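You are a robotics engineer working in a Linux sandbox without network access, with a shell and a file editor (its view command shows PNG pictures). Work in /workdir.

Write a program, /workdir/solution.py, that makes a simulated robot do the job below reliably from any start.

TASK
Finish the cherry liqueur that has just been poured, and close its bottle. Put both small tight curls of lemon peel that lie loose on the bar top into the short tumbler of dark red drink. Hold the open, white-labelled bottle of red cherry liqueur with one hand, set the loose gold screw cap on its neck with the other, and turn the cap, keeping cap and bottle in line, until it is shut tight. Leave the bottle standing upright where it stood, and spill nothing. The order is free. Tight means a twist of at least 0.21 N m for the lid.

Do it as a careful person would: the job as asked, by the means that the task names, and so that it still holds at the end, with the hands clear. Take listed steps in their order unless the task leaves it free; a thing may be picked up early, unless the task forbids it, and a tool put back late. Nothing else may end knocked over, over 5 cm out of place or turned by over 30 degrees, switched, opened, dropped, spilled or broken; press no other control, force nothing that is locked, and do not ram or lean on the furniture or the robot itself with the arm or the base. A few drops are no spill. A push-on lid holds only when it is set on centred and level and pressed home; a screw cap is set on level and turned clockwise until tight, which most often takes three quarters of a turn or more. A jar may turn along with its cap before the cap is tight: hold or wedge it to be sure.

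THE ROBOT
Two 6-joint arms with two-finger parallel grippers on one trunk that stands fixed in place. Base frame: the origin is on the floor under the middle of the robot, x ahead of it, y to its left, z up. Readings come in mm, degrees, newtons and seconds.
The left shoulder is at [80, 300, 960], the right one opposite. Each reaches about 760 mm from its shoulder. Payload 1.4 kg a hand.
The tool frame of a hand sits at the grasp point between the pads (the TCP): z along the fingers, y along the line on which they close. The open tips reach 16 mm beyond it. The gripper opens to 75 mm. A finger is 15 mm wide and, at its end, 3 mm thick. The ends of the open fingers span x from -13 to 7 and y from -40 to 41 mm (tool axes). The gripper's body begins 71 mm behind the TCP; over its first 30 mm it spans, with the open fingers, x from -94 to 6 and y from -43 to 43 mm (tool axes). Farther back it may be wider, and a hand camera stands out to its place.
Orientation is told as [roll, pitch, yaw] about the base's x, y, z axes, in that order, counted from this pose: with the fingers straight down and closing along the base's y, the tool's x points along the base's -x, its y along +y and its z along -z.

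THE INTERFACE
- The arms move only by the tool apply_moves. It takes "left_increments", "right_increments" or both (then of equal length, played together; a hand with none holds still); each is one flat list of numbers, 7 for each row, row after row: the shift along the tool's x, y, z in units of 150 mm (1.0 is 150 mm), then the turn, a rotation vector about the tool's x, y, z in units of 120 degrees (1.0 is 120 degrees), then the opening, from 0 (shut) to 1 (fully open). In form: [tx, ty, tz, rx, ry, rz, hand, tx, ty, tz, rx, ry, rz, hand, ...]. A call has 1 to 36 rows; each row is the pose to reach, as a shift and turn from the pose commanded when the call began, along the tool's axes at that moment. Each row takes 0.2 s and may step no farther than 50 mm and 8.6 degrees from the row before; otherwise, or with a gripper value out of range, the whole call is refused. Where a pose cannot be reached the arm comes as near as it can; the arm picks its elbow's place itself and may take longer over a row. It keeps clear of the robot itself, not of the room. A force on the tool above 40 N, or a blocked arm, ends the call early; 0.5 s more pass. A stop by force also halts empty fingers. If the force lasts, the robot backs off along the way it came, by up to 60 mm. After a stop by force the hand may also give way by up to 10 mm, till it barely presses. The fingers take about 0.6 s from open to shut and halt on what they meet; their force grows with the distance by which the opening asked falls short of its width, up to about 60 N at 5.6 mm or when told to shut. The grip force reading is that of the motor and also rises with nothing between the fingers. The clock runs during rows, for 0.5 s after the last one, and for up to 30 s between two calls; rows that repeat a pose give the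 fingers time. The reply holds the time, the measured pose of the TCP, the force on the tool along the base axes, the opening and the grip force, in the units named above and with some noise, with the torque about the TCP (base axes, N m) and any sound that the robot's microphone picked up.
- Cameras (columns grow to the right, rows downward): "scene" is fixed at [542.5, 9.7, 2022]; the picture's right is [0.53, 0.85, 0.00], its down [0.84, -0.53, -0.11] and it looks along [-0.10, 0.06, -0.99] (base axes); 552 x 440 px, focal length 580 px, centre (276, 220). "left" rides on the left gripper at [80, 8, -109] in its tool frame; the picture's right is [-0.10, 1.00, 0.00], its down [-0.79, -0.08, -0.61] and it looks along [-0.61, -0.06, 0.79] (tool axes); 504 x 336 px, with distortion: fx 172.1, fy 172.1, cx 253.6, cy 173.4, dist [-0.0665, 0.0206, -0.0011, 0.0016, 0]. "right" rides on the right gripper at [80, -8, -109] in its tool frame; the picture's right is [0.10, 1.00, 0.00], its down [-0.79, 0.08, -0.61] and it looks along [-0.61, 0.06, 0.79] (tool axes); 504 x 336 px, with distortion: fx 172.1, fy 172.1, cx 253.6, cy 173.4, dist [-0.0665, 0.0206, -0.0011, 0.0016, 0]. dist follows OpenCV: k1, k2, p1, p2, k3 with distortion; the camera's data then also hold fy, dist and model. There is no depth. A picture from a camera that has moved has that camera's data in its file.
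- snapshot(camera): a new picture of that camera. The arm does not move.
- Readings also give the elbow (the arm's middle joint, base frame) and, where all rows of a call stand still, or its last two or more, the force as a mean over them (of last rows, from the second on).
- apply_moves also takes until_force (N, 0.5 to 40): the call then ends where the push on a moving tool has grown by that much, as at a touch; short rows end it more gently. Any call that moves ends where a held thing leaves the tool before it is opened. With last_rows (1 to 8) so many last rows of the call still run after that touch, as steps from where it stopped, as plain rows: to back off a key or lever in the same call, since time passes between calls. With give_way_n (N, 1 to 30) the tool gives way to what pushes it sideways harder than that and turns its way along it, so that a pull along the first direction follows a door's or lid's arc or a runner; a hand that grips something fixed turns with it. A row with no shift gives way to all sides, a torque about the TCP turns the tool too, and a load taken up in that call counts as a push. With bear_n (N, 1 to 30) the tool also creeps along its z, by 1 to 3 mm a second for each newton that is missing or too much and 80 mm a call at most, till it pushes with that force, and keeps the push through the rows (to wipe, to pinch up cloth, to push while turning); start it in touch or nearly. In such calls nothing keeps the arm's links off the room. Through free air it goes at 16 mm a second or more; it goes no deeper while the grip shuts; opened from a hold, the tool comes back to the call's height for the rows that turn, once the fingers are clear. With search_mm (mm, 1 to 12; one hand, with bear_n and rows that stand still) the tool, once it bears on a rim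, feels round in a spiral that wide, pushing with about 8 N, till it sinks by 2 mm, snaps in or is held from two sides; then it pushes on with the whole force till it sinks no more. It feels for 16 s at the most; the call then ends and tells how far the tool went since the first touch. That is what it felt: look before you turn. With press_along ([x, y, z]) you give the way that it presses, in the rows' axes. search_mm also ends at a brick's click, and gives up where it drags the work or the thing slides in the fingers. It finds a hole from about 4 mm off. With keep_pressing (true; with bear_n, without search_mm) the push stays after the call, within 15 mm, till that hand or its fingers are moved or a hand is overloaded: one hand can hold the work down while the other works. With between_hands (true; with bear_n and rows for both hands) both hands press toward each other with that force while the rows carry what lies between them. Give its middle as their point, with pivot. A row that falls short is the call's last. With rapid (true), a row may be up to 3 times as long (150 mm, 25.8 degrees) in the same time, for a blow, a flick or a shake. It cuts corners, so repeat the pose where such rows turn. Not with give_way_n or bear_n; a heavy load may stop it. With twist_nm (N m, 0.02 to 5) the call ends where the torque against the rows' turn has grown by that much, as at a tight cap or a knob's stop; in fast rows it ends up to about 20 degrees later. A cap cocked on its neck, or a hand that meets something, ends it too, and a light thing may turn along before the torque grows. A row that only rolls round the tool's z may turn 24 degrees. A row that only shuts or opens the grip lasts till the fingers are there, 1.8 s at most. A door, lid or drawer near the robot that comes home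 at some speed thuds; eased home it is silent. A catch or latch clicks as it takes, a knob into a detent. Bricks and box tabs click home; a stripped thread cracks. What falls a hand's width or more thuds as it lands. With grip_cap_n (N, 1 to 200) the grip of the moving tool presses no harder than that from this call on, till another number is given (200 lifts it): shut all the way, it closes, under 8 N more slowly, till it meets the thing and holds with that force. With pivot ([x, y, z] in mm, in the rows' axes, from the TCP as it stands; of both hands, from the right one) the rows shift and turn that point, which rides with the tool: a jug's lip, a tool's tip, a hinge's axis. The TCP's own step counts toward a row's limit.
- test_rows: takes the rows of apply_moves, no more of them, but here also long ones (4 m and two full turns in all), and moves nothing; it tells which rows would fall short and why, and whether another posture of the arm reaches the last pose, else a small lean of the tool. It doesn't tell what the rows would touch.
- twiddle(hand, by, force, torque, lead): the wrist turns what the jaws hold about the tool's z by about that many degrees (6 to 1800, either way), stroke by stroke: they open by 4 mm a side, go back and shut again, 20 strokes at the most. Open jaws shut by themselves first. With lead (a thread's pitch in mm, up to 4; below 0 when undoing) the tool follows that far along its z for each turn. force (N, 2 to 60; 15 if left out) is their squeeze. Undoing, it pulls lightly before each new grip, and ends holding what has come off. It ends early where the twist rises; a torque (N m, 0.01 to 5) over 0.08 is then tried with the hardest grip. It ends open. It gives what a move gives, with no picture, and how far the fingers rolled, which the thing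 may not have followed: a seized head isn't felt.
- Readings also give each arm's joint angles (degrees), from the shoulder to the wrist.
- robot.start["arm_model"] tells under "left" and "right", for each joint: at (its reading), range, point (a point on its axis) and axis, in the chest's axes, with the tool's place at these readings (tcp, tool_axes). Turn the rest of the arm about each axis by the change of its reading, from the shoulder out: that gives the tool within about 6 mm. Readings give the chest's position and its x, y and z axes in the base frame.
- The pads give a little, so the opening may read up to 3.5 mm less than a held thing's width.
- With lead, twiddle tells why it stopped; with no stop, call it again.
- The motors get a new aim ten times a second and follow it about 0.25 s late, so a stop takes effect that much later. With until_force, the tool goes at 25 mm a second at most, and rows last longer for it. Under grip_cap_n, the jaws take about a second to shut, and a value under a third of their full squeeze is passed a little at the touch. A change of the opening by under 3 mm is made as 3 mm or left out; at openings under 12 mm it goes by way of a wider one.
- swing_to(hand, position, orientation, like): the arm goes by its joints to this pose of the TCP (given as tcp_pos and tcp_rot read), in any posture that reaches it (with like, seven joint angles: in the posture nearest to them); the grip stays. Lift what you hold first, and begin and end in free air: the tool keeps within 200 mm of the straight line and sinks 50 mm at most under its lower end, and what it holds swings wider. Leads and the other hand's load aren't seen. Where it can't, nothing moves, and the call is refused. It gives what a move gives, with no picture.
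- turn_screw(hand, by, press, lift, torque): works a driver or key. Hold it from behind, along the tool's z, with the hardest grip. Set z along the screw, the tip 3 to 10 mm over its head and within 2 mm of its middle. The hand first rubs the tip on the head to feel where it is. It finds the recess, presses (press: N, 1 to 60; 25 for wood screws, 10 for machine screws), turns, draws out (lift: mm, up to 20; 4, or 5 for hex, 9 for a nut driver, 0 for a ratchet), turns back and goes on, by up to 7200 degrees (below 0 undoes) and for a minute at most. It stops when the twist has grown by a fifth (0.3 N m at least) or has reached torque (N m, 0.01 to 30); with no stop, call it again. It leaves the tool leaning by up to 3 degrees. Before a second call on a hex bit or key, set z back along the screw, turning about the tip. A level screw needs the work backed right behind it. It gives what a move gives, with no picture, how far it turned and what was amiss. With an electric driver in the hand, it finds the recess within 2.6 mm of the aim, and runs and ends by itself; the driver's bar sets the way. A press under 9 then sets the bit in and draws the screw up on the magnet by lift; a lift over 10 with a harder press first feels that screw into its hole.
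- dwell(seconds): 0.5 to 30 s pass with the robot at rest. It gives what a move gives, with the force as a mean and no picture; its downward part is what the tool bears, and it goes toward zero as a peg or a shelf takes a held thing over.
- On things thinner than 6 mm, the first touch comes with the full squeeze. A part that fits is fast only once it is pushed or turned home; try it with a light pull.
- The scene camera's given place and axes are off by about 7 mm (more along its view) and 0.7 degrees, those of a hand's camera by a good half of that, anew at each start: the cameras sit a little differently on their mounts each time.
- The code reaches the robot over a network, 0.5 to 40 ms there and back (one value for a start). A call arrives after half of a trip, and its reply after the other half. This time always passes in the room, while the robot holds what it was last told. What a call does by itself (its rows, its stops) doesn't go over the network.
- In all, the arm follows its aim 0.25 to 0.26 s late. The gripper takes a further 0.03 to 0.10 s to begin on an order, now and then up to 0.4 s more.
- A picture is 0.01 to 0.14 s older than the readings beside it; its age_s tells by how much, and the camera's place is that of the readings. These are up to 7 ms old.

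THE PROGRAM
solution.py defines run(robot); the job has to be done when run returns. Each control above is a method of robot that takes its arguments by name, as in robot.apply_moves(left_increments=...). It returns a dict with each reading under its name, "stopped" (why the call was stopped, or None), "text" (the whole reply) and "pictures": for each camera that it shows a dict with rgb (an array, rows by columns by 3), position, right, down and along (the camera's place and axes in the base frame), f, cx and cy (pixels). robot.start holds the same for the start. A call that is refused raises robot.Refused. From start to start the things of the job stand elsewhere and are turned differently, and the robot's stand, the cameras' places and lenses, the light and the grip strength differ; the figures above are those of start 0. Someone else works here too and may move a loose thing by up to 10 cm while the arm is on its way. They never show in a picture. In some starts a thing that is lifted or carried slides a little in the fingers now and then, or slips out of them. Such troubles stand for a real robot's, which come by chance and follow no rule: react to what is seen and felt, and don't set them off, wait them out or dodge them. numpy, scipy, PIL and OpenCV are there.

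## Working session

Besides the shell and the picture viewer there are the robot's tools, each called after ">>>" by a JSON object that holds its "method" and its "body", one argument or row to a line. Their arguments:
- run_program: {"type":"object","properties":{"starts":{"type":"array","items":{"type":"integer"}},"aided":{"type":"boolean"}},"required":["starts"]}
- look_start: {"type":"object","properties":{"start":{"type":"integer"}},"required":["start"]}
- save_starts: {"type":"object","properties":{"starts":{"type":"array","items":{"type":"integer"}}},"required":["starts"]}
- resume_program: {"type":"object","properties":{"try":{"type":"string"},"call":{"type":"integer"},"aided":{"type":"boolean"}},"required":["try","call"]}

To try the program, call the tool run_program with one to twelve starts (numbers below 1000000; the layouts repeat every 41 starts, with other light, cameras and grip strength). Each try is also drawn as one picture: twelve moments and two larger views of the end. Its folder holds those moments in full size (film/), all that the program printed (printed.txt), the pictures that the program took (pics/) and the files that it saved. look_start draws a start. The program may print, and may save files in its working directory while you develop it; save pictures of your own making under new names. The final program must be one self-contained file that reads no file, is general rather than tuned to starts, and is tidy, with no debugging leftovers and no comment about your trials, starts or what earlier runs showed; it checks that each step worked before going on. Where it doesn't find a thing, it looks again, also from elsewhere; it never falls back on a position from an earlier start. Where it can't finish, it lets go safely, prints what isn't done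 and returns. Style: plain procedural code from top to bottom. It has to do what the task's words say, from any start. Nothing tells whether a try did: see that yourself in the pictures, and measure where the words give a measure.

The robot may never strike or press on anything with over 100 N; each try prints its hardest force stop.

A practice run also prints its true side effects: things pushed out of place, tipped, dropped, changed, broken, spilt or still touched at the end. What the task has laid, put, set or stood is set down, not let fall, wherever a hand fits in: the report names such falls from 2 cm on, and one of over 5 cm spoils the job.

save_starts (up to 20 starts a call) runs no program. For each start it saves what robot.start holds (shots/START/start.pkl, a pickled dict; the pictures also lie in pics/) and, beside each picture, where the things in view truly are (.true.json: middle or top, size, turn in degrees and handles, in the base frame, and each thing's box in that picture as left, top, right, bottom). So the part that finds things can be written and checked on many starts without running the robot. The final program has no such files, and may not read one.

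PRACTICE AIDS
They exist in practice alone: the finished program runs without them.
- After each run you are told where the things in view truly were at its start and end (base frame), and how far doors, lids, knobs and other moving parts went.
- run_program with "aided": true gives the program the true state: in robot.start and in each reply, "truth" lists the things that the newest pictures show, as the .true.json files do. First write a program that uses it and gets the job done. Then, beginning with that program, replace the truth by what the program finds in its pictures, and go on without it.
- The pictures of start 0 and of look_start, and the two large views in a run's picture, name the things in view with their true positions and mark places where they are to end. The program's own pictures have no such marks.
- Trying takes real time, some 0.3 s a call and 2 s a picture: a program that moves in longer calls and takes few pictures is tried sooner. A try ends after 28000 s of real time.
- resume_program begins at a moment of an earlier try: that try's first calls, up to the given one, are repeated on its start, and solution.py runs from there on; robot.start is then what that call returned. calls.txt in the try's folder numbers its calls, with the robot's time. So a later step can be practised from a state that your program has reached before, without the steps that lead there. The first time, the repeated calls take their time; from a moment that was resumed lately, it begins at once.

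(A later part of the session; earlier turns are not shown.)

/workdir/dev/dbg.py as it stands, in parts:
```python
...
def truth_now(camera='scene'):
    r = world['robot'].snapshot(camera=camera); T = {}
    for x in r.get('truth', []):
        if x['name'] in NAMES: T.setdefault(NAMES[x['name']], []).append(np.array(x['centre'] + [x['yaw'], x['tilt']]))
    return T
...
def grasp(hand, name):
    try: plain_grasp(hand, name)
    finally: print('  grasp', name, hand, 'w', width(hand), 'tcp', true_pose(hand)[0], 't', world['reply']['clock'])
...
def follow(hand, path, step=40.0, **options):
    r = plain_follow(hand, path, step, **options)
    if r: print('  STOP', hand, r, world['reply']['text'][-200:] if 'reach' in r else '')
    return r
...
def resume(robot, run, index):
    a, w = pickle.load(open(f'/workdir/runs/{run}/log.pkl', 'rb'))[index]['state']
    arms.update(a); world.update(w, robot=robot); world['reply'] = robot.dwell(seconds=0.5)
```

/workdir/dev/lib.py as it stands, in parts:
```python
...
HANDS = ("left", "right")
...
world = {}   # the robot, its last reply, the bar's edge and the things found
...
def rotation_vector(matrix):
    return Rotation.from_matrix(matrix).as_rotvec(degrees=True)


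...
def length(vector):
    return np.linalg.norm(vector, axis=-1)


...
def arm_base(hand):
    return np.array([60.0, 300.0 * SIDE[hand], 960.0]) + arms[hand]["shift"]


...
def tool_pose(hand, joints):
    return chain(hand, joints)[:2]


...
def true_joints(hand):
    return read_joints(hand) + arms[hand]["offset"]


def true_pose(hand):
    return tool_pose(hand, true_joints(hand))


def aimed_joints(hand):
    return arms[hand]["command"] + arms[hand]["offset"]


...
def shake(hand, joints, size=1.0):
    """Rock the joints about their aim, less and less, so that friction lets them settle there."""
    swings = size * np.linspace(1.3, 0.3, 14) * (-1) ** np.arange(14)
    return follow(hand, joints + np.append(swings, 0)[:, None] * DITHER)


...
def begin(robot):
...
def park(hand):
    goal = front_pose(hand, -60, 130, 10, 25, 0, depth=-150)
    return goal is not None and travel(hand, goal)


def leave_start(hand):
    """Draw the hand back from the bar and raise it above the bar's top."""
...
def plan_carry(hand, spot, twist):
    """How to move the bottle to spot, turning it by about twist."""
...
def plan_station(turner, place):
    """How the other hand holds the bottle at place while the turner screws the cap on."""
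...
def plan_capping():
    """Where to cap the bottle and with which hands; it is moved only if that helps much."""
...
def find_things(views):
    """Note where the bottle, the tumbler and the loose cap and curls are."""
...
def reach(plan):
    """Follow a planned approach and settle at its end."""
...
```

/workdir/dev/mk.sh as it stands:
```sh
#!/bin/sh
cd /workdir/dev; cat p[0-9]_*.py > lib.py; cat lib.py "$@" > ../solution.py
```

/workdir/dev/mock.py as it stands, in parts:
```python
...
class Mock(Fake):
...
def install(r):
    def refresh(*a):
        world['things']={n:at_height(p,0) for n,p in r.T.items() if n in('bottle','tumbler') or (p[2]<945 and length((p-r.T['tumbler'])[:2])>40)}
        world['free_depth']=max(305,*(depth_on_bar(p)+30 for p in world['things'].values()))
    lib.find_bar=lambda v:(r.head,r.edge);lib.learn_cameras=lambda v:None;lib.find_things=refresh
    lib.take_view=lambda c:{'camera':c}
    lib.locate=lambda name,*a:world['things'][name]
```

```bash
cd /workdir/dev; cat p6_*.py p7_*.py p8_*.py
```

```text
# --------------------------------------------------------------- grip planning

NO_PLAN = {"cost": np.inf}


def cheapest(plans):
    return min(plans, key=lambda plan: plan["cost"], default=NO_PLAN)


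def plan_approach(hand, places, point, poses, costs, opening, least, ample, distance=60.0, **options):
    """The best straight approach that brings a point of the tool to one of places.

    poses holds the candidates' yaw, pitch, roll and the slope that the hand comes down on.
    """
    yaw, pitch, roll, slope = np.broadcast_arrays(*poses)
    axes = aim(yaw, pitch, roll)
    back = (turn(2, yaw) @ turn(1, slope))[..., 0] * -distance
    steps = np.linspace(1, 0, 4)[:, None] * back[:, None]
    paths = solve_joints(hand, (places - axes @ point)[:, None] + steps, axes[:, None])
    strain = np.maximum(32 - paths[..., 2], 0) + np.maximum(np.abs(paths[..., 4] - 90) - 60, 0)
    best, cost = choose(hand, paths, costs + 0.3 * strain.max(-1), opening, least, ample, **options)
    if best is None:
        return NO_PLAN
    return {"cost": cost, "hand": hand, "path": paths[best], "opening": opening,
            "yaw": yaw[best], "pitch": pitch[best], "roll": roll[best]}


def plan_pinch(hand, name, place, pitches=range(5, 81, 5), rolls=(0,), ignore=(), **options):
    """A fingertip grip on a curl or the cap that lies at place."""
    swing, pitch, roll, slope = grid(range(-90, 91, 10), pitches, rolls, (90, 45))
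    costs = 0.06 * np.abs(swing) + 0.15 * np.abs(pitch - 25) + 0.6 * np.abs(roll) + 3 * (slope < 90)
    height, opening = (CAP_HEIGHT / 2, CAP_OPENING) if name == "cap" else (CURL_RADIUS, CURL_OPENING)
    return plan_approach(hand, at_height(place, height), PINCH_POINT,
                         (bearing(hand, place) + swing, pitch, roll, slope), costs, opening, 2, 16,
                         ignore=("bar", name, *ignore), **options)


def plan_curl_pinch(hand, name, place, **options):
    return plan_pinch(hand, name, place, rolls=(0, -20, 20, -40, 40, -50, 50, -60, 60), **options)


def plan_side_grip(hand, place, pitch, **options):
    """A grip on the standing cap from the side, as needed to turn it on the neck."""
    swing, slope = grid(range(-70, 71, 10), (45, 75, 20))
    return plan_approach(hand, at_height(place, CAP_HEIGHT / 2), CAP_POINT,
                         (bearing(hand, place) + swing, pitch, 0, slope),
                         0.06 * np.abs(swing) + 0.05 * np.abs(slope - 45), CAP_OPENING, 6, 16,
                         ignore=("bar", "cap"), **options)


def plan_release(hand, opening, **options):
    """The lowest pose in the tumbler's mouth at which the fingers can let go of a curl."""
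    tumbler = world["things"]["tumbler"]
    swing, pitch, height, ahead, slope = grid(range(-60, 61, 15), range(5, 96, 10), range(50, 121, 7),
                                              (-10, 0, 10), (90, 45))
    yaw = bearing(hand, tumbler) + swing
    places = at_height(tumbler + ahead[:, None] * direction(yaw), height)
    costs = 0.3 * (height - 50) + 0.05 * np.abs(swing) + 0.3 * np.abs(ahead) + 2 * (slope < 90)
    return plan_approach(hand, places, PINCH_POINT, (yaw, pitch, 0, slope), costs, opening, 7, 11, **options)


def free_spots(name, depths, radius):
    """Places on the strip with room for the named thing."""
    normal = direction(world["bar_heading"])
    depth, across = grid(depths, np.arange(-450, 451, 40))
    spots = BAR_Z * UP + (world["bar_edge"] + depth)[:, None] * normal + across[:, None] * np.cross(UP, normal)
    return spots[room_at(name, spots) > radius]


def room_at(name, spots):
    """Distance from spots to the nearest other thing."""
    gaps = [length((spots - place)[..., :2]) - (40 if other in ("bottle", "tumbler") else CAP_RADIUS)
            for other, place in world["things"].items() if other != name]
    return np.min(gaps, axis=0)


def plan_relay(name, depths, plan_next, things=None):
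    """How to move a small thing to a spot where plan_next(spot) finds a grip on it."""
    place = world["things"][name]
    picks = [plan_pinch(hand, name, place, [pitch], things=things) for hand in HANDS for pitch in (15, 25, 35, 45)]
    if name != "cap":
        picks += [plan_curl_pinch(hand, name, place) for hand in HANDS]
    spots = free_spots(name, depths, 45)
    spots = sorted(((plan_next(spot)["cost"] + 0.02 * length(spot - place), spot) for spot in spots),
                   key=lambda pair: pair[0])
    best = NO_PLAN
    for cost, spot in spots:
        for pick in picks:
            if cost + pick["cost"] < best["cost"]:
                pitches = [pick["pitch"]] if name == "cap" else range(5, 81, 5)
                put = plan_pinch(pick["hand"], name, spot, pitches, things=things)
                best = cheapest([best, {**pick, "cost": cost + pick["cost"] + put["cost"], "spot": spot}])
    return best


def plan_neck_grip(hand, place, yaws, costs, **options):
    yaw, pitch = grid(yaws, (100, 108, 92))
    things = {**world["things"], "bottle": place}
    return plan_approach(hand, at_height(place, NECK_GRIP_HEIGHT), NECK_POINT, (yaw, pitch, 0, 0),
                         np.repeat(costs, 3) + 0.2 * np.abs(pitch - 100), NECK_OPENING, 6, 12,
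                         distance=70.0, things=things, **options)


def carry_line(hand, start, end, yaws, pitch, lift):
    """Joints that take the gripped neck from over start to over end while the hand turns through yaws."""
    share = np.linspace(0, 1, 3 + int(length(end - start) / 25))
    axes = aim(yaws[0] + share * (yaws[1] - yaws[0]), pitch)
    places = at_height(start + share[:, None] * (end - start), NECK_GRIP_HEIGHT + lift)
    return solve_joints(hand, places - axes @ NECK_POINT, axes)


def plan_carry(hand, spot, twist):
    """How to move the bottle to spot, turning it by about twist."""
    place = world["things"]["bottle"]
    if room_at("bottle", np.linspace(place, spot, 20)).min() < min(50, room_at("bottle", place) - 1):
        return NO_PLAN
    best = NO_PLAN
    for swing in (0, -15, 15, -30, 30, -45, 45):
        yaw = bearing(hand, place) + swing
        grip = plan_neck_grip(hand, place, [yaw], [0.1 * abs(swing)])
        if grip["cost"] < best["cost"]:
            changes = np.arange(-60.0, 61, 10)
            put = plan_neck_grip(hand, spot, yaw + twist + changes, 0.25 * np.abs(changes))
            if grip["cost"] + put["cost"] < best["cost"]:
                line = carry_line(hand, place, spot, (yaw, put["yaw"]), grip["pitch"], 20)
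                if choose(hand, line[None], np.zeros(1), 25, 10, 10, ignore=("bottle",))[0] is not None:
                    best = {**grip, "cost": grip["cost"] + put["cost"], "end_yaw": put["yaw"]}
    return best


def turning_poses(hand, place, yaws, pitch, height, point=CAP_POINT):
    axes = aim(yaws, pitch)
    return solve_joints(hand, at_height(place, height) - axes @ point, axes)


def plan_strokes(hand, place, pitch, partner):
    """The widest run of yaws, from high to low, through which the hand can turn the cap on the neck."""
    yaws = bearing(hand, place) + np.arange(90.0, -91, -5)
    poses = turning_poses(hand, place, yaws, pitch, SEATED_HEIGHT)
    hovers = turning_poses(hand, place, yaws, pitch, HOVER_HEIGHT)
    good = in_range(hand, poses) & in_range(hand, hovers) & (np.abs(poses[:, 4] - 90) < 70)
    things = {**world["things"], "bottle": place}
    good[good] = clearance(hand, poses[good], CAP_OPENING, things=things, partner=partner) >= 3
    runs = np.split(yaws, np.flatnonzero(np.diff(good)) + 1)[int(not good[0])::2]
    return max(runs, key=len, default=yaws[:0])


def plan_station(turner, place):
    """How the other hand holds the bottle at place while the turner screws the cap on."""
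    holder = OTHER[turner]
    away = np.arange(-30.0, 61, 10)
    hold = plan_neck_grip(holder, place, bearing(holder, place) - SIDE[holder] * away,
                          0.15 * np.abs(away - 40), ignore=(turner,))
    if hold is NO_PLAN:
        return NO_PLAN
    plans = []
    for pitch in (72, 80):
        yaws = plan_strokes(turner, place, pitch, hold["path"][-1])
        if len(yaws) >= 7:
            cost = hold["cost"] + 500 / min(5 * len(yaws), 90) + 0.2 * (80 - pitch)
            plans.append({"cost": cost, "turner": turner, "hold": hold, "pitch": pitch, "place": place})
    return cheapest(plans)


def plan_cap_fetch(station):
    """The turner's side grip on the cap, or else the move that brings the cap within such a grip."""
    things = {**world["things"], "bottle": station["place"]}

    def side_grip(place):
        return plan_side_grip(station["turner"], place, station["pitch"], things=things,
                              partner=station["hold"]["path"][-1])

    direct = side_grip(world["things"]["cap"])
    return direct if direct is not NO_PLAN else plan_relay("cap", (55,), side_grip, things)


def plan_capping():
    """Where to cap the bottle and with which hands; it is moved only if that helps much."""
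    place = world["things"]["bottle"]
    stations = []
    for spot in [place, *free_spots("bottle", (50, 85, 120, 160), 60)]:
        effort = 0 if spot is place else 25 + 0.03 * length(spot - place)
        stations += [{**station, "cost": station["cost"] + effort}
                     for station in (plan_station(turner, spot) for turner in HANDS) if station is not NO_PLAN]
    best = NO_PLAN
    for station in sorted(stations, key=lambda plan: plan["cost"]):
        if station["cost"] + 8 >= best["cost"]:
            break
        carry = {"cost": 0}
        if station["place"] is not place:
            carry = cheapest([plan_carry(hand, station["place"], 0) for hand in HANDS])
        if station["cost"] + 0.3 * carry["cost"] < best["cost"]:
            cost = station["cost"] + 0.3 * carry["cost"] + 0.5 * plan_cap_fetch(station)["cost"]
            best = cheapest([best, {**station, "cost": cost, "carry": carry}])
    return best


# -------------------------------------------------------------------- looking

def require(condition, trouble):
    if not condition:
        raise RuntimeError(trouble)


def take_view(camera):
    """A new picture, with the camera's place corrected as far as it is known."""
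    view = make_view(camera, world["robot"].snapshot(camera=camera)["pictures"][camera])
    view["arms"] = {hand: read_joints(hand) for hand in HANDS}
    view["openings"] = {hand: arms[hand]["opening"] for hand in HANDS}
    view["mount"] = view["place"], view["axes"]
    if camera in HANDS:
        tool, frame = motor_pose(camera, view["arms"][camera])
        view["mount"] = (view["place"] + arms[camera]["shift"] - tool) @ frame, view["axes"] @ frame
    view["place"], view["axes"] = camera_pose(view, world["errors"][camera])
    prepare(view)
    return view


def survey():
    """Pictures of the bar from both hands in varied poses, and from the scene camera."""
    world["free_depth"] = 0.0
    views = []
    for hand in HANDS:
        for wish in SURVEY:
            goal = front_pose(hand, *wish)
            if goal is not None and travel(hand, goal):
                views.append(take_view(hand))
        park(hand)
    return views + [take_view("scene")]


def learn_cameras(views):
    for hand in HANDS:
        own = [view for view in views if view["camera"] == hand]
        require(len(own) >= 3, f"the {hand} hand has no room to look round")
        arms[hand]["gripper"] = find_gripper(hand, own)
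    calibrate(views, np.zeros((0, 3)), (8, 6, 4, 3, 2))
    marks = [place for place, owners in yellow_things(views, 13) if len(owners) >= 4]
    calibrate(views, np.reshape(marks, (-1, 3)), (8, 5, 3, 2, 2))
    world["bar_edge"] = find_mat(views, [world["bar_heading"]],
                                 world["bar_edge"] + np.arange(-40.0, 41), (3, 6))[1]


def find_things(views):
    """Note where the bottle, the tumbler and the loose cap and curls are."""
    things, places = world["things"], strip_places()
    for name in ("bottle", "tumbler"):
        things[name], score = find_glass(name, views, places)
        require(score > 0.25, f"the {name} is not in sight")
        places = places[length(places - things[name]) > 62]
    loose = [(cap_likeness([views[index] for index in owners], place), at_height(place, 0))
             for place, owners in yellow_things(views)
             if len(owners) >= 4 and length((place - things["tumbler"])[:2]) > 38]
    things = {name: things[name] for name in ("bottle", "tumbler")}
    for index, (likeness, place) in enumerate(sorted(loose, key=lambda pair: -pair[0])):
        things["cap" if index == 0 and likeness > 0.58 else f"curl {index}"] = place
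    world["things"] = things
    world["free_depth"] = max(STRIP_DEPTH + 25, *(depth_on_bar(place) + 30 for place in things.values()))


def in_line_of_sight(hand, name, cameras, target):
    """Whether neither glass nor the other arm stands between each of cameras and target."""
    line = target + np.linspace(0.05, 1, 20)[:, None] * (cameras - target)[..., None, :]
    gaps = [thing_distance(other, world["things"][other], line) for other in ("bottle", "tumbler") if other != name]
    centres, radii = arm_spheres(OTHER[hand], aimed_joints(OTHER[hand]), arms[OTHER[hand]]["opening"])
    gaps.append((length(line[..., None, :] - centres[::3]) - radii[::3]).min(-1))
    return np.min(gaps, axis=(0, -1)) > 12


def plan_look(hand, name, yaw):
    """Joints from which the hand's camera sees a thing from close by, about along yaw."""
    distance, slope, below = LOOKS.get(name, LOOKS["small"])
    swing, farther, flatter, lower = grid(range(-75, 76, 15), (0, 35, 70, 110), (0, 10, 20, -10), (0, 10, -10))
    target = at_height(world["things"][name], 10)
    cameras = target - (distance + farther)[:, None] * (turn(2, yaw + swing) @ turn(1, slope - flatter))[..., 0]
    axes = aim(yaw + swing, 90 - CAMERA_TILT - (slope - flatter) + below + lower)
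    poses = solve_joints(hand, cameras - axes @ (CAMERA_PLACE * [1, SIDE[hand], 1]), axes)
    costs = 0.15 * np.abs(swing) + 0.1 * farther + 0.4 * np.abs(flatter) + 0.25 * np.abs(lower)
    poses[~in_line_of_sight(hand, name, cameras, target) | (slope - flatter < 10)] = np.nan
    best, _ = choose(hand, poses[:, None], costs, arms[hand]["opening"], 15, 30)
    return None if best is None else poses[best]


def locate(name, view):
    """Where the view shows a thing, near its noted place; None if it is not there."""
    place = world["things"][name]
    if name in ("bottle", "tumbler"):
        nearby = place + np.column_stack(grid(range(-12, 13, 4), range(-12, 13, 4), [0]))
        found, score = find_glass(name, [view], nearby)
        return found if score > 0.2 and length(found - place) < 16 else None
    if not len(view["blobs"]):
        return None
    spots = at_height(on_plane(view, view["blobs"][:, :2], CAP_HEIGHT / 2 if name == "cap" else CURL_RADIUS), 0)
    return min(spots, key=lambda spot: length(spot - place)) if length(spots - place).min() < 16 else None


def look_at(hand, name, yaw):
    """Make sure of a thing's place with the camera of the hand that is to go there."""
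    goal = plan_look(hand, name, yaw)
    require(goal is not None and travel(hand, goal), f"the {hand} hand cannot look at the {name}")
    place = locate(name, take_view(hand))
    require(place is not None, f"the {name} is no longer where it was")
    world["things"][name] = place


# ------------------------------------------------------------ picking, placing

def reach(plan):
    """Follow a planned approach and settle at its end."""
    require(plan is not NO_PLAN, "no way was found for the hand")
    hand = plan["hand"]
    if not arms[hand]["load"]:
        set_grip(hand, plan["opening"])
    require(travel(hand, plan["path"][0]), f"the {hand} hand did not get through")
    arms[hand]["way_out"] = plan["path"][::-1]
    stopped = follow(hand, plan["path"], step=12) or settle(hand, plan["path"][-1])
    require(not stopped, f"the {hand} hand was stopped: {stopped}")


def withdraw(hand):
    path, arms[hand]["way_out"] = arms[hand]["way_out"], None
    if path is not None:
        follow(hand, path, step=15)


def width(hand):
    return world["reply"][hand + "_gripper_width"]


def grasp(hand, name):
    force, least, most = GRIPS.get(name, GRIPS["curl"])
    require(least < set_grip(hand, 0, force) < most, f"the fingers missed the {name}")
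    arms[hand]["load"] = name


def release(hand, opening):
    set_grip(hand, opening)
    arms[hand]["load"] = None


def pick(plan, name):
    reach(plan)
    grasp(plan["hand"], name)
    del world["things"][name]
    withdraw(plan["hand"])
    require(width(plan["hand"]) > 4, f"the {name} slipped out of the fingers")


def put(plan, name, spot):
    reach(plan)
    release(plan["hand"], plan["opening"])
    world["things"][name] = spot
    withdraw(plan["hand"])


def relay(plan, name):
    """Move a small thing to the planned spot, where it is easier to take."""
    hand = plan["hand"]
    park(OTHER[hand])
    look_at(hand, name, plan["yaw"])
    place = world["things"][name]
    if name == "cap":
        grip = plan_pinch(hand, name, place, [plan["pitch"]])
    else:
        grip = plan_curl_pinch(hand, name, place)
    pick(grip, name)
    put(plan_pinch(hand, name, plan["spot"], [plan["pitch"]] if name == "cap" else range(5, 81, 5)), name, plan["spot"])


# ------------------------------------------------------------------ the curls

def loose_curls():
    return [name for name in world["things"] if name.startswith("curl")]


def plan_curl(name):
    """The pinch on a curl by a hand that also reaches the tumbler, or else a move to a better spot."""
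    releases = {hand: plan_release(hand, 34, ignore=(OTHER[hand],))["cost"] for hand in HANDS}

    def best_pinch(place):
        pinches = [plan_curl_pinch(hand, name, place, ignore=(OTHER[hand],)) for hand in HANDS if releases[hand] < np.inf]
        return cheapest([{**pinch, "cost": pinch["cost"] + releases[pinch["hand"]]}
                         for pinch in pinches if pinch is not NO_PLAN])

    direct = best_pinch(world["things"][name])
    return direct if direct is not NO_PLAN else plan_relay(name, (60, 110), best_pinch)


def add_curl():
    plan = cheapest([{**plan_curl(name), "name": name} for name in loose_curls()])
    require(plan["cost"] < np.inf, "a curl is out of reach")
    hand, name = plan["hand"], plan["name"]
    if "spot" in plan:
        return relay(plan, name)
    park(OTHER[hand])
    set_grip(hand, CURL_OPENING)
    look_at(hand, name, plan["yaw"])
    pick(plan_curl_pinch(hand, name, world["things"][name]), name)
    look_at(hand, "tumbler", bearing(hand, world["things"]["tumbler"]))
    opening = width(hand) + 10
    reach(plan_release(hand, opening))
    require(width(hand) > 4, "the curl slipped out of the fingers")
    release(hand, opening)
    shake(hand, aimed_joints(hand))
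    withdraw(hand)


# ----------------------------------------------------------------- the bottle

def bear(hand, goal, rounds):
    """Bring a laden arm to goal, pulling harder as long as it falls short."""
    for _ in range(rounds):
        stopped = shake(hand, goal + arms[hand]["pull"])
        require(not stopped, f"the {hand} hand was stopped: {stopped}")
        arms[hand]["pull"] = arms[hand]["pull"] + np.clip(goal - true_joints(hand), -4, 4)
        if length(true_pose(hand)[0] - tool_pose(hand, goal)[0]) < 3:
            break


def carry_bottle(spot, twist):
    """Stand the bottle on spot, turned by about twist. Returns how far it was turned."""
    plan = cheapest([plan_carry(hand, spot, twist) for hand in HANDS])
    require(plan is not NO_PLAN, "the bottle cannot be moved")
    hand = plan["hand"]
    park(OTHER[hand])
    look_at(hand, "bottle", plan["yaw"])
    plan = plan_carry(hand, spot, twist)
    reach(plan)
    grasp(hand, "bottle")
    start, yaws = world["things"]["bottle"], (plan["yaw"], plan["end_yaw"])
    line = carry_line(hand, start, spot, yaws, plan["pitch"], CARRY_LIFT)
    arms[hand]["pull"] = np.zeros(6)
    bear(hand, line[0], 6)
    for goal in line[1:]:
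        require(not follow(hand, [goal + arms[hand]["pull"]], step=10), "the bottle was stopped on its way")
        arms[hand]["pull"] += 0.5 * (goal - true_joints(hand))
    bear(hand, line[-1], 3)
    put_plan = plan_neck_grip(hand, spot, [yaws[1]], [0])
    world["things"]["bottle"] = spot
    follow(hand, put_plan["path"][-1] + np.linspace(1, 0, 12)[:, None] * arms[hand]["pull"], step=4)
    settle(hand, put_plan["path"][-1])
    release(hand, NECK_OPENING)
    arms[hand]["way_out"] = put_plan["path"][::-1]
    withdraw(hand)
    return yaws[1] - yaws[0]
```

```bash
cd /workdir/dev; cat dbg.py e10.py e12.py e13.py mock.py t32.py logs.py
```

```text
# ======== DEBUG
import pickle, time
np.set_printoptions(suppress=True, precision=1, linewidth=220)
NAMES = {'liqueur bottle': 'bottle', 'tumbler': 'tumbler', 'lid': 'cap', 'lemon twist': 'curl'}
LOG = []
def truth_now(camera='scene'):
    r = world['robot'].snapshot(camera=camera); T = {}
    for x in r.get('truth', []):
        if x['name'] in NAMES: T.setdefault(NAMES[x['name']], []).append(np.array(x['centre'] + [x['yaw'], x['tilt']]))
    return T
def keep(view, **k):
    v = {a: b for a, b in view.items() if a in ('camera', 'lens', 'distortion', 'place', 'axes', 'arms', 'openings', 'mount')}
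    v['rgb'] = view['rgb'].astype(np.uint8)
    v['state'] = pickle.loads(pickle.dumps((arms, {a: b for a, b in world.items() if a not in ('robot', 'reply')})))
    v.update(k); LOG.append(v); pickle.dump(LOG, open('log.pkl', 'wb'))
def tv(camera, tag):
    robot = world['robot']; got = {}
    class R:
        def snapshot(s, camera): got['r'] = robot.snapshot(camera=camera); return got['r']
    world['robot'] = R(); v = plain_view(camera); world['robot'] = robot
    T = {}
    for x in got['r'].get('truth', []):
        if x['name'] in NAMES: T.setdefault(NAMES[x['name']], []).append(np.array(x['centre'] + [x['yaw'], x['tilt']]))
    v['truth'] = T; keep(v, tag=tag, truth=T); return v
plain_view = take_view
def take_view(camera): return tv(camera, world.get('tag', ''))
plain_locate = locate
def locate(name, view, *a):
    old = world['things'][name]; p = plain_locate(name, view, *a); T = view['truth'].get(name.split()[0], [])
    LOG[-1]['tag'] = 'look ' + name; pickle.dump(LOG, open('log.pkl', 'wb'))
    if T and p is not None:
        t = min(T, key=lambda t: length((t[:3] - p)[:2])); print('  locate', name, view['camera'], 'err', (p - t[:3])[:2], 'old', (old - t[:3])[:2])
    else: print('  locate', name, p, T)
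    return p
plain_grasp = grasp
def grasp(hand, name):
    try: plain_grasp(hand, name)
    finally: print('  grasp', name, hand, 'w', width(hand), 'tcp', true_pose(hand)[0], 't', world['reply']['clock'])
plain_follow = follow
def follow(hand, path, step=40.0, **options):
    r = plain_follow(hand, path, step, **options)
    if r: print('  STOP', hand, r, world['reply']['text'][-200:] if 'reach' in r else '')
    return r
def start_up(robot):
    begin(robot)
    world['bar_heading'], world['bar_edge'] = find_bar(make_view('scene', robot.start['pictures']['scene']))
    for hand in HANDS: leave_start(hand); park(hand)
    world['tag'] = 'survey'; views = survey(); world['tag'] = ''
    learn_cameras(views); find_things(views)
def resume(robot, run, index):
    a, w = pickle.load(open(f'/workdir/runs/{run}/log.pkl', 'rb'))[index]['state']
    arms.update(a); world.update(w, robot=robot); world['reply'] = robot.dwell(seconds=0.5)
def run(robot):
    start_up(robot)
    for k in range(4):
        if loose_curls(): add_curl()
    print(truth_now())
    for h in HANDS: park(h)
    st = plan_capping(); print(st['turner'], st['pitch'], st['place'], world['things'])
    if 'hand' in st['carry']:
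        carry_bottle(st['place'], 0); print(truth_now()['bottle'])
    f = plan_cap_fetch(st)
    if 'spot' in f: relay(f, 'cap'); print(truth_now()['cap'], f['spot'])
    turner = st['turner']; holder = OTHER[turner]
    park(turner)
    look_at(holder, 'bottle', st['hold']['yaw'])
    st = plan_station(turner, world['things']['bottle'])
    reach(st['hold']); grasp(holder, 'bottle')
    f = plan_cap_fetch(st); set_grip(turner, CAP_OPENING)
    look_at(turner, 'cap', f['yaw'])
    pick(plan_side_grip(turner, world['things']['cap'], st['pitch']), 'cap')
    p, R = true_pose(holder); neck = p + R @ NECK_POINT
    yaws = plan_strokes(turner, neck, st['pitch'], None); print(yaws[[0, -1]])
    reach(plan_approach(turner, at_height(neck, HOVER_HEIGHT), CAP_POINT, (yaws[-1], st['pitch'], 0, np.array([60., 30, 10])), np.arange(3.), 32, 5, 12, 50))
    for yaw in (yaws[-1], yaws[0]):
        path = turning_poses(turner, neck, np.linspace(heading(true_pose(turner)[1][:, 2]), yaw, 8), st['pitch'], HOVER_HEIGHT)
        follow(turner, path, 15); settle(turner, path[-1])
        T = tv(turner, 'hover')['truth']; T = {**T, **tv(holder, 'hover')['truth']}
        p, R = true_pose(turner); print('hover', yaw, 'cap', T['cap'][0], 'bottle', T['bottle'][0], 'neck est', neck, 'cap in hand', (T['cap'][0][:3] - p) @ R)
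    path = turning_poses(turner, neck, np.full(10, yaw), st['pitch'], np.linspace(HOVER_HEIGHT, SEATED_HEIGHT - 4, 10))
    follow(turner, path, 5); shake(turner, path[-1])
    T = tv(turner, 'down')['truth']; print('down', true_pose(turner)[0], T['cap'], T.get('bottle'))
def run(robot):
    resume(robot, '019_start0', -2)
    h, o, pitch, yaw = 'left', 'right', 80, -1.0
    def capz(): p, R = true_pose(h); return (p + R @ CAP_POINT)
    def pose(z, yaw=yaw): return turning_poses(h, place, yaw, pitch, z)
    def top():
        T = truth_now(); b = T['bottle'][0]; return T['cap'][0], b
    place = np.array([555., 61, 920]); push = 7
    settle(h, pose(272), 1.0); trim = aimed_joints(h) - pose(272)
    zs = np.linspace(272, 264 - push, 20); sw = (-1) ** np.arange(36)[:, None] * DITHER
    follow(h, pose(zs) + trim + 0.6 * sw[:20])
    for lap in range(15):
        if capz()[2] < 920 + 260.5: break
        s = (np.arange(12) + 12 * lap + 1) / 36; r = 3.6 * np.sqrt(s) + 1.2 * s; a = 560 * s ** 0.75
        follow(h, turning_poses(h, place + r[:, None] * direction(a), yaw, pitch, 264 - push) + trim + 0.6 * sw[:12])
    print('laps', lap, capz(), *top())
    shake(h, pose(243) + trim); print('pressed', capz(), *top())
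    np.set_printoptions(precision=2)
    for k, force in enumerate((20, 20, 20, 20, 20, 35, 60)):
        for y in np.arange(-16, -77, -15.):
            follow(h, pose(245, np.linspace(y + 15, y, 5)[1:]) + trim); r = world['reply']
            c, b = top(); print(k, 'yaw %.0f' % heading(true_pose(h)[1][:, 2]), 'at', (capz() - place).round(), 'M %.2f %.2f' % (r[h + '_moment'][2], r[o + '_moment'][2]), 'w', width(h), 'cap', *(c - [b[0], b[1], 920, b[3], 0]).astype(int), 'b', *b[[0, 1, 3, 4]].astype(int))
            if r[h + '_moment'][2] > 0.022 * force: break
        set_grip(h, 46); follow(h, pose(249, np.linspace(y, -1, 8))); settle(h, pose(248)); trim = aimed_joints(h) - pose(248); set_grip(h, 0, force)
def run(robot):
    resume(robot, '019_start1', -1)
    h = 'left'; spot = np.array([597.7, 147.2, 920.])
    world['things']['bottle'] = np.array([666.5, 121.2, 920])
    plan = plan_carry(h, spot, 0); reach(plan); grasp(h, 'bottle')
    line = carry_line(h, world['things']['bottle'], spot, (plan["yaw"], plan["end_yaw"]), plan["pitch"], CARRY_LIFT)
    goal = line[0]; pull = np.zeros(6); print(goal, world['reply'][h + '_force'])
    for k in range(8):
        s = shake(h, goal + pull); p, R = true_pose(h); pc, Rc = tool_pose(h, goal + pull)
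        print(k, 'pull', pull, 'err', p - tool_pose(h, goal)[0], 'lag', (pc - p).round(), length(rotation_vector(R.T @ Rc)).round(1), 'F', world['reply'][h + '_force'], truth_now()['bottle'][0])
        if s: break
        pull = pull + np.clip(goal - true_joints(h), -4, 4)
"""kinematic mock: runs the program's logic with perfect perception"""
import lib,json,pickle,sys,time
from lib import *
from fake import truth,Fake
np.set_printoptions(suppress=True,precision=0,linewidth=200)
def layout(s):
    T=truth(s)
    for s2 in (s+41,s+82,s+123):
        try: T+=[x for x in truth(s2) if not any(x['centre']==y['centre'] for y in T)]
        except FileNotFoundError: pass
    dr=[x for x in json.load(open(f'/workdir/shots/{s}/pics/000_scene.true.json'))['things'] if 'drawer' in x['name']]
    edge=np.array(dr[0]['handles'][0])@-np.array(dr[0]['axis'])+25;R={};k=1
    for x in T:
        n={'liqueur bottle':'bottle','tumbler':'tumbler','lid':'cap','lemon twist':'curl'}.get(x['name'])
        if n=='curl': n+=' %d'%k;k+=1
        if n: R[n]=np.array(x['centre'],float)
    if 'cap' not in R: R['cap']=np.array([edge+120,250,931])
    R['bottle'][2]=920+190
    return 45.0 if s==25 else 0.0,edge,R
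class Mock(Fake):
    Refused=ValueError
    def __init__(s,n):
        Fake.__init__(s,n);s.head,s.edge,s.T=layout(n);s.held={};s.gap=(99,'');s.twist=0;s.floor=0
    def apply_moves(s,left_increments=None,right_increments=None,**k):
        h='left' if left_increments is not None else 'right';inc=np.reshape(left_increments or right_increments,(-1,7))
        assert len(inc)<=36 and np.isfinite(inc).all()
        d=np.diff(np.vstack([np.zeros(7),inc]),axis=0);assert length(d[:,:3]).max()*150<=50 and length(d[:,3:6]).max()*120<=8.7,d
        n0=len(s.log);R0=true_pose(h)[1];r=Fake.apply_moves(s,left_increments,right_increments);r['text']='';r['stopped']=None;r['clock']=s.rows*.2+s.calls*.5
        Q=np.array([q for _,q in s.log[n0:]]);assert ((Q>JOINT_LOW-4)&(Q<JOINT_HIGH+4)).all(),Q
        p,R=tool_pose(h,Q[-1]+flex(Q[-1]));r[h+'_moment']=np.zeros(3)
        if inc[-1,6]>0: s.held.pop(h,None)
        elif h not in s.held:
            n=min(s.T,key=lambda n:length(s.T[n]-p))
            if length(s.T[n]-p)<15: s.held[h]=n,(s.T[n]-p)@R
        if h in s.held:
            n,o=s.held[h];s.T[n]=p+R@o;r[h+'_gripper_width']={'bottle':24,'cap':31}.get(n,20)
            s.floor+=int((depth_on_bar(tool_pose(h,Q)[0])<10).sum())
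            if n=='cap' and length((s.T[n]-s.T['bottle'])[:2])<3 and s.T[n][2]<920+255:
                s.twist-=heading((R@R0.T)[:,0])
                if s.twist>300 and k.get('twist_nm'): r['stopped']='twist';r['text']='twist'
                r[h+'_moment']=np.array([0,0,.4 if s.twist>300 else .1])
        return r
def install(r):
    def refresh(*a):
        world['things']={n:at_height(p,0) for n,p in r.T.items() if n in('bottle','tumbler') or (p[2]<945 and length((p-r.T['tumbler'])[:2])>40)}
        world['free_depth']=max(305,*(depth_on_bar(p)+30 for p in world['things'].values()))
    lib.find_bar=lambda v:(r.head,r.edge);lib.learn_cameras=lambda v:None;lib.find_things=refresh
    lib.take_view=lambda c:{'camera':c}
    lib.locate=lambda name,*a:world['things'][name]
from mock import *
src=open('e10.py').read()
for s in map(int,sys.argv[1:]):
    r=Mock(s);install(r)
    def start_up(robot):
        begin(robot);world['bar_heading'],world['bar_edge']=r.head,r.edge
        for hand in HANDS: leave_start(hand); park(hand)
        lib.find_things()
    lib.start_up=start_up;lib.truth_now=lambda:r.T;lib.tv=lambda *a:{'truth':{k:[v] for k,v in r.T.items()}}
    exec(src,lib.__dict__);lib.run(r)
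from lib import *
import lib,pickle,glob,sys
np.set_printoptions(suppress=True,precision=1,linewidth=220)
def log(run): return pickle.load(open(glob.glob(f'/workdir/runs/{run}/log.pkl')[0],'rb'))
def restore(v):
    a,w=pickle.loads(pickle.dumps(v['state']));arms.clear();arms.update(a);world.clear();world.update(w)
    v=dict(v);v['rgb']=v['rgb'].astype(np.float32);v['shade']=np.log(v['rgb'].mean(-1)+12);prepare(v);return v
def draw(v,sc=1.5,marks=True,gain=1.0):
    im=cv2.resize(np.clip(v['rgb']*gain,0,255).astype(np.uint8),None,fx=sc,fy=sc,interpolation=cv2.INTER_CUBIC)
    def pts(P,c):
        for p in project(v,P).reshape(-1,2):
            if np.isfinite(p).all(): cv2.circle(im,tuple(((p+.5)*sc-.5).round().astype(int).tolist()),int(sc>2),c,-1)
    if marks:
      for n,L in v['truth'].items():
        for t in L:
            if n=='tumbler':
                for r,h in ((34,0),(39,92),(32,22)): pts(ring(v,t[:3],r,h,np.arange(0,360,10)),(0,255,0))
            if n=='bottle':
                for r,h in ((36,0),(12.5,253),(12.5,190)): pts(ring(v,t[:3],r,h,np.arange(0,360,15)),(0,255,0))
    if v['camera']!='scene': im=im[::-1,::-1].copy()
    cv2.putText(im,v['tag']+' '+v['camera'],(4,14),0,0.5,(0,255,0),1);return im
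def sheet(name,ims,cols):
    H=max(i.shape[0] for i in ims);W=max(i.shape[1] for i in ims)
    ims=[cv2.copyMakeBorder(i,0,H-i.shape[0],0,W-i.shape[1],0) for i in ims]
    while len(ims)%cols: ims.append(ims[0]*0)
    cv2.imwrite('/workdir/pics/'+name+'.png',np.vstack([np.hstack(ims[i:i+cols]) for i in range(0,len(ims),cols)])[...,::-1])
def crop(v,centre,half,sc=5,gain=1.6,marks=True):
    im=draw(v,sc,marks,gain);p=(project(v,centre)+.5)*sc
    if v['camera']!='scene': p=np.array(im.shape[1::-1])-p
    half=np.array(half)*sc
    return cv2.getRectSubPix(im,tuple((2*half).astype(int).tolist()),tuple(p.tolist()))
```

```bash
cd /workdir/dev; cat fake.py; nproc; cat > t33.py <<'E'
from mock import *
from multiprocessing import Pool
def one(s):
    r=Mock(s);install(r)
    begin(r);world['bar_heading'],world['bar_edge']=r.head,r.edge
    for hand in HANDS: leave_start(hand); park(hand)
    lib.find_things()
    T=world['things']
    for n in list(T):
        if n.startswith('curl'): del T[n]
    b=T['bottle'];st=plan_capping()
    here=[plan_station(h,b)['cost'] for h in HANDS]
    return f"{s} edge {r.edge:.0f} b {b[:2]} d {[int(length((b-arm_base(h))[:2])) for h in HANDS]} t {T['tumbler'][:2]} cap {T['cap'][:2]} here {np.array(here)} -> {st.get('turner')} {st.get('pitch')} {st['place'][:2] if 'hand' in st['carry'] else ''}"
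with Pool(4) as p:
    for l in p.map(one,range(41)): print(l)
E
sh mk.sh dbg.py e13.py; OMP_NUM_THREADS=1 python3 t33.py
```

```text
import pickle,json,numpy as np
from scipy.spatial.transform import Rotation
import lib
def truth(s):
    T=[]
    for c in ('scene','left','right'):
        for x in json.load(open(f'/workdir/shots/{s}/pics/000_{c}.true.json'))['things']:
            if 'size' in x and not any(y['centre']==x['centre'] for y in T): T.append(x)
    return T
class Fake:
    def __init__(s,n):
        s.start=pickle.load(open(f'/workdir/shots/{n}/start.pkl','rb'));s.r=dict(s.start);s.rows=0;s.calls=0;s.log=[]
    def apply_moves(s,left_increments=None,right_increments=None,**k):
        s.calls+=1;s.r=dict(s.r)
        for h,inc in (('left',left_increments),('right',right_increments)):
            if inc is None: continue
            R=Rotation.from_euler('xyz',s.r[h+'_tcp_rot'],degrees=True).as_matrix()@lib.FINGERS_DOWN;p=np.array(s.r[h+'_tcp_pos'])
            for row in np.reshape(inc,(-1,7)):
                p2=p+R@row[:3]*150;R2=R@Rotation.from_rotvec(row[3:6]*120,degrees=True).as_matrix();s.rows+=1
                q=lib.solve_joints(h,p2,R2);s.log.append((h,q))
            s.r[h+'_tcp_pos']=p2;s.r[h+'_tcp_rot']=Rotation.from_matrix(R2@lib.FINGERS_DOWN).as_euler('xyz',degrees=True);s.r[h+'_joint angles']=np.insert(q,2,0);s.r[h+'_gripper_width']=row[6]*75
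        return s.r
    def snapshot(s,camera): return s.start
2
0 edge 380 b [554.  59.] d [549, 610] t [639. -68.] cap [500. 250.] here [ 7. 11.] -> left 80 
1 edge 480 b [668. 123.] d [633, 740] t [740.  -7.] cap [600. 300.] here [inf inf] -> left 80 [565. 110.]
2 edge 480 b [519. 116.] d [494, 619] t [676.  70.] cap [600. 300.] here [ 7. 13.] -> left 80 
3 edge 530 b [747.  94.] d [717, 791] t [ 757. -111.] cap [650. 200.] here [inf inf] -> left 80 [580. 110.]
4 edge 380 b [427. -37.] d [498, 451] t [ 428. -237.] cap [500. 150.] here [8. 7.] -> right 80 
5 edge 380 b [668.   7.] d [674, 681] t [493. -92.] cap [500. 250.] here [inf inf] -> right 80 [540.  30.]
6 edge 480 b [533. 129.] d [502, 638] t [ 527. -108.] cap [600. 300.] here [ 9. 16.] -> left 80 
7 edge 480 b [577.  19.] d [588, 607] t [700. -89.] cap [600. 250.] here [8. 9.] -> left 80 
8 edge 430 b [549. 200.] d [499, 699] t [644. -48.] cap [550. 300.] here [ 7. inf] -> left 80 
9 edge 480 b [520. 168.] d [478, 656] t [691. -87.] cap [600. 250.] here [ 7. inf] -> left 80 
10 edge 530 b [770. 158.] d [724, 844] t [688. -22.] cap [650. 300.] here [inf inf] -> left 80 [580. 110.]
11 edge 480 b [742. 233.] d [685, 865] t [ 747. -104.] cap [600. 300.] here [inf inf] -> left 80 [565. 150.]
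12 edge 430 b [536. 177.] d [491, 673] t [ 676. -103.] cap [550. 300.] here [ 7. inf] -> left 80 
13 edge 530 b [579. 105.] d [554, 658] t [686. -59.] cap [650. 250.] here [ 7. inf] -> left 80 
14 edge 480 b [602. 200.] d [551, 737] t [607. -17.] cap [600. 300.] here [14. inf] -> left 80 
15 edge 380 b [608. 242.] d [551, 770] t [610. -13.] cap [500. 250.] here [inf inf] -> left 80 [540. 150.]
16 edge 380 b [ 662. -116.] d [731, 629] t [ 419. -256.] cap [500.  50.] here [inf inf] -> right 80 [540. -90.]
17 edge 380 b [537.  60.] d [533, 597] t [ 463. -212.] cap [500. 150.] here [6. 9.] -> left 80 
18 edge 480 b [683. 121.] d [648, 751] t [ 752. -168.] cap [600. 200.] here [inf inf] -> left 80 [565. 110.]
19 edge 530 b [615.  36.] d [614, 648] t [ 722. -109.] cap [650. 200.] here [11. inf] -> left 80 
20 edge 530 b [625. 107.] d [597, 696] t [ 669. -119.] cap [650. 200.] here [10. inf] -> left 80 
21 edge 330 b [539.  48.] d [541, 592] t [638. -63.] cap [450. 200.] here [7. 8.] -> left 80 
22 edge 480 b [706.  22.] d [703, 721] t [ 593. -107.] cap [600. 250.] here [inf inf] -> left 80 [565. 110.]
23 edge 530 b [731.  76.] d [707, 769] t [ 645. -228.] cap [650. 250.] here [inf inf] -> left 80 [580. 110.]
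24 edge 480 b [676. 232.] d [619, 813] t [716.  23.] cap [600. 300.] here [inf inf] -> left 80 [565. 190.]
25 edge 482 b [414. 603.] d [465, 969] t [559. 385.] cap [247. 601.] here [inf inf] -> left 72 [439. 312.]
26 edge 480 b [719.  41.] d [708, 741] t [ 584. -265.] cap [600. 200.] here [inf inf] -> left 80 [565. 110.]
27 edge 380 b [490.  10.] d [518, 530] t [ 633. -167.] cap [500. 250.] here [7. 7.] -> left 80 
28 edge 480 b [756. 113.] d [720, 809] t [616.  68.] cap [600. 300.] here [inf inf] -> left 80 [565. 190.]
29 edge 430 b [486.  -1.] d [521, 520] t [ 532. -172.] cap [550. 300.] here [7. 7.] -> left 80 
30 edge 380 b [428. 136.] d [402, 570] t [500. -72.] cap [500. 250.] here [6. 9.] -> left 80 
31 edge 480 b [562. 138.] d [527, 666] t [ 530. -182.] cap [600. 250.] here [ 7. inf] -> left 80 
32 edge 480 b [716.  78.] d [692, 757] t [590. -65.] cap [600. 250.] here [inf inf] -> left 80 [530.  70.]
33 edge 480 b [684. -20.] d [701, 683] t [572. -24.] cap [600. 150.] here [inf inf] -> right 80 [ 565. -210.]
34 edge 380 b [ 648. -126.] d [726, 613] t [ 572. -269.] cap [500. -50.] here [inf inf] -> right 80 [ 540. -130.]
35 edge 480 b [543. 116.] d [516, 637] t [644. -28.] cap [600. 250.] here [ 7. 14.] -> left 80 
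36 edge 480 b [743. 165.] d [696, 826] t [682. -20.] cap [600. 300.] here [inf inf] -> left 80 [600. 150.]
37 edge 480 b [557. 160.] d [516, 677] t [645. -79.] cap [600. 250.] here [ 7. inf] -> left 80 
38 edge 480 b [585. 137.] d [549, 683] t [662. -12.] cap [600. 250.] here [ 8. inf] -> left 80 
39 edge 380 b [518. -34.] d [566, 529] t [ 675. -130.] cap [500. 150.] here [8. 7.] -> right 80 
40 edge 530 b [600. 186.] d [551, 726] t [637. -29.] cap [650. 300.] here [11. inf] -> left 80 
```

```bash
cd /workdir/runs; cat 022*/printed.txt; tail -12 022*/calls.txt | cut -c1-260; grep -n "blocked" -r 019_start1/calls.txt | cut -c1-400
```

```text
  grasp bottle left w 26.0 tcp [ 662.9  123.4 1110.6] t 155.2
[ 16.6  25.9  94.5 -40.4  90.    0. ] [0.9, 0.3, 0.3]
0 pull [0. 0. 0. 0. 0. 0.] err [  1.5   0.1 -11.8] lag [-1. -0. 12.] 1.7 F [2.1, -0.4, -0.7] [ 668.  122. 1047.  -33.    0.]
1 pull [-0.  -0.6 -0.2 -1.  -0.2  0.1] err [  0.2   1.2 -11.5] lag [-2. -1. 23.] 3.3 F [0.1, -0.4, -1.4] [ 667.  123. 1047.  -33.    0.]
2 pull [ 0.1 -0.9 -0.9 -1.5 -0.3 -0. ] err [  0.5  -0.3 -10.8] lag [-3. -1. 34.] 5.3 F [-0.2, -0.3, -3.0] [ 667.  122. 1047.  -32.    0.]
3 pull [ 0.  -1.2 -1.  -3.1 -0.5  0.2] err [  0.1   0.2 -10.2] lag [-4. -1. 44.] 7.0 F [0.5, 0.9, -3.8] [ 667.  122. 1047.  -33.    0.]
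4 pull [ 0.1 -1.5 -1.3 -4.2 -0.3  0.3] err [ 0.2 -0.3 -9.8] lag [-5. -0. 54.] 8.6 F [-1.3, 0.9, -6.3] [ 667.  121. 1047.  -33.    0.]
  STOP left stopped in row 15 (left hand): the arm was blocked; the commanded pose is now the measured one 
5 pull [ 0.1 -1.7 -1.6 -5.2 -0.1  0.4] err [  0.6  -1.  -12.4] lag [-7.  1. 66.] 10.3 F [-1.3, 0.9, -1.2] [ 667.  120. 1047.  -33.    0.]
88 158.8 s apply_moves
89 158.8 s snapshot
90 162.3 s apply_moves
91 162.4 s snapshot
92 165.9 s apply_moves
93 165.9 s snapshot
94 169.5 s apply_moves
95 169.5 s snapshot
96 173.1 s apply_moves
97 173.1 s snapshot
98 177.1 s apply_moves
99 177.1 s snapshot
```

```bash
cd /workdir/dev; cat > e14.py <<'E'
def run(robot):
    resume(robot, '019_start1', -1)
    h = 'left'; spot = np.array([597.7, 147.2, 920.])
    world['things']['bottle'] = np.array([666.5, 121.2, 920])
    plan = plan_carry(h, spot, 0); reach(plan); grasp(h, 'bottle')
    q0 = true_joints(h); base = aimed_joints(h); p0 = true_pose(h)[0]
    J = np.array([(tool_pose(h, q0 + d * 0.1)[0] - p0) / np.radians(0.1) for d in np.eye(6)]) / 1000
    print(q0, J[:, 2] * 1000)
    np.set_printoptions(precision=2)
    for W in (5, 8, 10, 12, 14):
        pull = np.degrees(J[:, 2] * W / np.array([80, 80, 80, 20, 20, 20]))
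        s = follow(h, base + np.linspace(0, 1, 9)[1:, None] * pull); r = world['reply']
        p, R = true_pose(h); pc, Rc = tool_pose(h, base + pull)
        print(W, 'lagq', base + pull - true_joints(h), 'dp', (p - p0).round(), 'lag', (pc - p).round(), length(rotation_vector(R.T @ Rc)).round(1), 'F', r[h + '_force'], r[h + '_moment'], truth_now()['bottle'][0])
        follow(h, np.linspace(aimed_joints(h), base, 9)[1:]); shake(h, base); print('   back', truth_now()['bottle'][0])
E
sh mk.sh dbg.py e14.py
```

```text
(no output)
```

>>> {"method": "resume_program", "body": {
  "try": "runs/019_start1",
  "call": 79,
  "aided": true
}}

```text
start 1: the program ran to its end; ended at 188 s after 31 calls; force stops 0; side effects: liqueur bottle is still touched; picture: runs/023_start1/film.png
truly, at the start (base frame, mm): lemon twist middle [571.0, -168.0, 928.0], turned -95.0 degrees; tumbler middle [740.0, -7.0, 966.0], turned 16.0 degrees; lemon twist middle [542.0, -75.0, 928.0], turned -40.0 degrees; liqueur bottle middle [668.0, 123.0, 1046.0], turned -35.0 degrees; lid middle [600.0, 300.0, 931.0], turned 90.0 degrees; middle bar drawer middle [653.0, -150.0, 771.0], slid to 0.0 (shut 0.0, open 320.0); left bar drawer middle [653.0, 540.0, 771.0], slid to 0.0 (shut 0.0, open 320.0); lemon juice bottle middle [820.0, -356.0, 1014.0], turned 100.0 degrees; lemon juice bottle stopper middle [821.0, -320.0, 1029.0], turned to -157.3 degrees (shut 0.0, open 180.0)
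truly, at the end (base frame, mm): tumbler middle [740.0, -7.0, 966.0], turned 16.0 degrees; liqueur bottle middle [669.0, 121.0, 1046.0], turned -33.0 degrees; lid middle [600.0, 300.0, 931.0], turned 90.0 degrees; gin bottle cap middle [880.0, -195.0, 1218.0], turned 60.0 degrees; lemon reamer middle [855.0, 375.0, 951.0], turned -90.0 degrees; lemon middle [965.0, 244.0, 953.0]; lemon middle [988.0, 195.0, 951.0]; gin bottle middle [880.0, -195.0, 1072.0], turned 60.0 degrees; lemon dish middle [980.0, 220.0, 939.0], turned 90.0 degrees
truly, parts that move: middle bar drawer slides from 0 (shut) to 320 (open) mm: 0 at the start, 0 to 0 on the way, 0 at the end; left bar drawer slides from 0 (shut) to 320 (open) mm: 0 at the start, 0 to 0 on the way, 0 at the end; lemon juice bottle stopper turns from 0 (shut) to 180 (open) degrees: -157.3 at the start, -157.3 to -157.3 on the way, -157.3 at the end
  grasp bottle left w 26.0 tcp [ 662.8  123.4 1108.1] t 148.3
[ 16.6  26.9  96.6 -43.5  90.4  -0.2] [   0.  -601.  -481.6 -244.2   -0.2   -0.1]
5 lagq [ 0.03 -2.05 -1.63 -3.64 -0.32  0.24] dp [0. 0. 2.] lag [-6.  0. 51.] 7.3 F [-1.8, 0.0, -5.4] [0.02, -0.18, 0.03] [ 668.  122. 1047.  -34.    0.]
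   back [ 668.  123. 1047.  -34.    0.]
  STOP left stopped in row 8 (left hand): the arm was blocked; the commanded pose is now the measured one 
8 lagq [ 0.15 -3.46 -2.78 -5.81  0.09  0.11] dp [ 0.  0. -0.] lag [-11.   2.  84.] 12.1 F [-1.3, 0.3, -0.8] [0.06, 0.11, -0.03] [ 668.  122. 1047.  -34.    0.]
   back [ 667.  122. 1047.  -34.    0.]
10 lagq [-0.03 -0.61 -0.23 -1.83 -0.18  0.07] dp [-12.   3.  89.] lag [-4.  1. 16.] 2.7 F [-1.3, 2.0, -1.4] [0.09, 0.23, 0.0] [ 669.  121. 1046.  -33.    0.]
  STOP left stopped in row 1 (left hand): the held thing left the tool; the commanded pose is now the measured one 
   back [ 668.  122. 1047.  -33.    0.]
12 lagq [ 0.03 -0.62 -0.67 -0.48 -0.09  0.17] dp [-18.   5. 111.] lag [-4.  0. 14.] 1.8 F [-0.2, 0.4, -2.6] [-0.01, 0.02, 0.03] [ 669.  121. 1046.  -33.    0.]
   back [ 669.  121. 1047.  -33.    0.]
14 lagq [-0.08 -0.77 -0.52 -0.54 -0.22 -0.04] dp [-23.   6. 131.] lag [-5.  2. 14.] 1.8 F [1.9, -0.5, -3.1] [0.03, -0.01, -0.03] [ 669.  121. 1046.  -33.    0.]
   back [ 669.  121. 1046.  -33.    0.]
```

```bash
cd /workdir/dev; sed -i 's/for W in (5, 8, 10, 12, 14):/for W in (10, 12):/; s/truth_now()\[.bottle.\]\[0\])$/truth_now()["bottle"][0], width(h), r[h + "_gripper_force"], r["text"][-330:])/' e14.py; cat e14.py; sh mk.sh dbg.py e14.py
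```

```text
def run(robot):
    resume(robot, '019_start1', -1)
    h = 'left'; spot = np.array([597.7, 147.2, 920.])
    world['things']['bottle'] = np.array([666.5, 121.2, 920])
    plan = plan_carry(h, spot, 0); reach(plan); grasp(h, 'bottle')
    q0 = true_joints(h); base = aimed_joints(h); p0 = true_pose(h)[0]
    J = np.array([(tool_pose(h, q0 + d * 0.1)[0] - p0) / np.radians(0.1) for d in np.eye(6)]) / 1000
    print(q0, J[:, 2] * 1000)
    np.set_printoptions(precision=2)
    for W in (10, 12):
        pull = np.degrees(J[:, 2] * W / np.array([80, 80, 80, 20, 20, 20]))
        s = follow(h, base + np.linspace(0, 1, 9)[1:, None] * pull); r = world['reply']
        p, R = true_pose(h); pc, Rc = tool_pose(h, base + pull)
        print(W, 'lagq', base + pull - true_joints(h), 'dp', (p - p0).round(), 'lag', (pc - p).round(), length(rotation_vector(R.T @ Rc)).round(1), 'F', r[h + '_force'], r[h + '_moment'], truth_now()["bottle"][0], width(h), r[h + "_gripper_force"], r["text"][-330:])
        follow(h, np.linspace(aimed_joints(h), base, 9)[1:]); shake(h, base); print('   back', truth_now()["bottle"][0], width(h), r[h + "_gripper_force"], r["text"][-330:])
```

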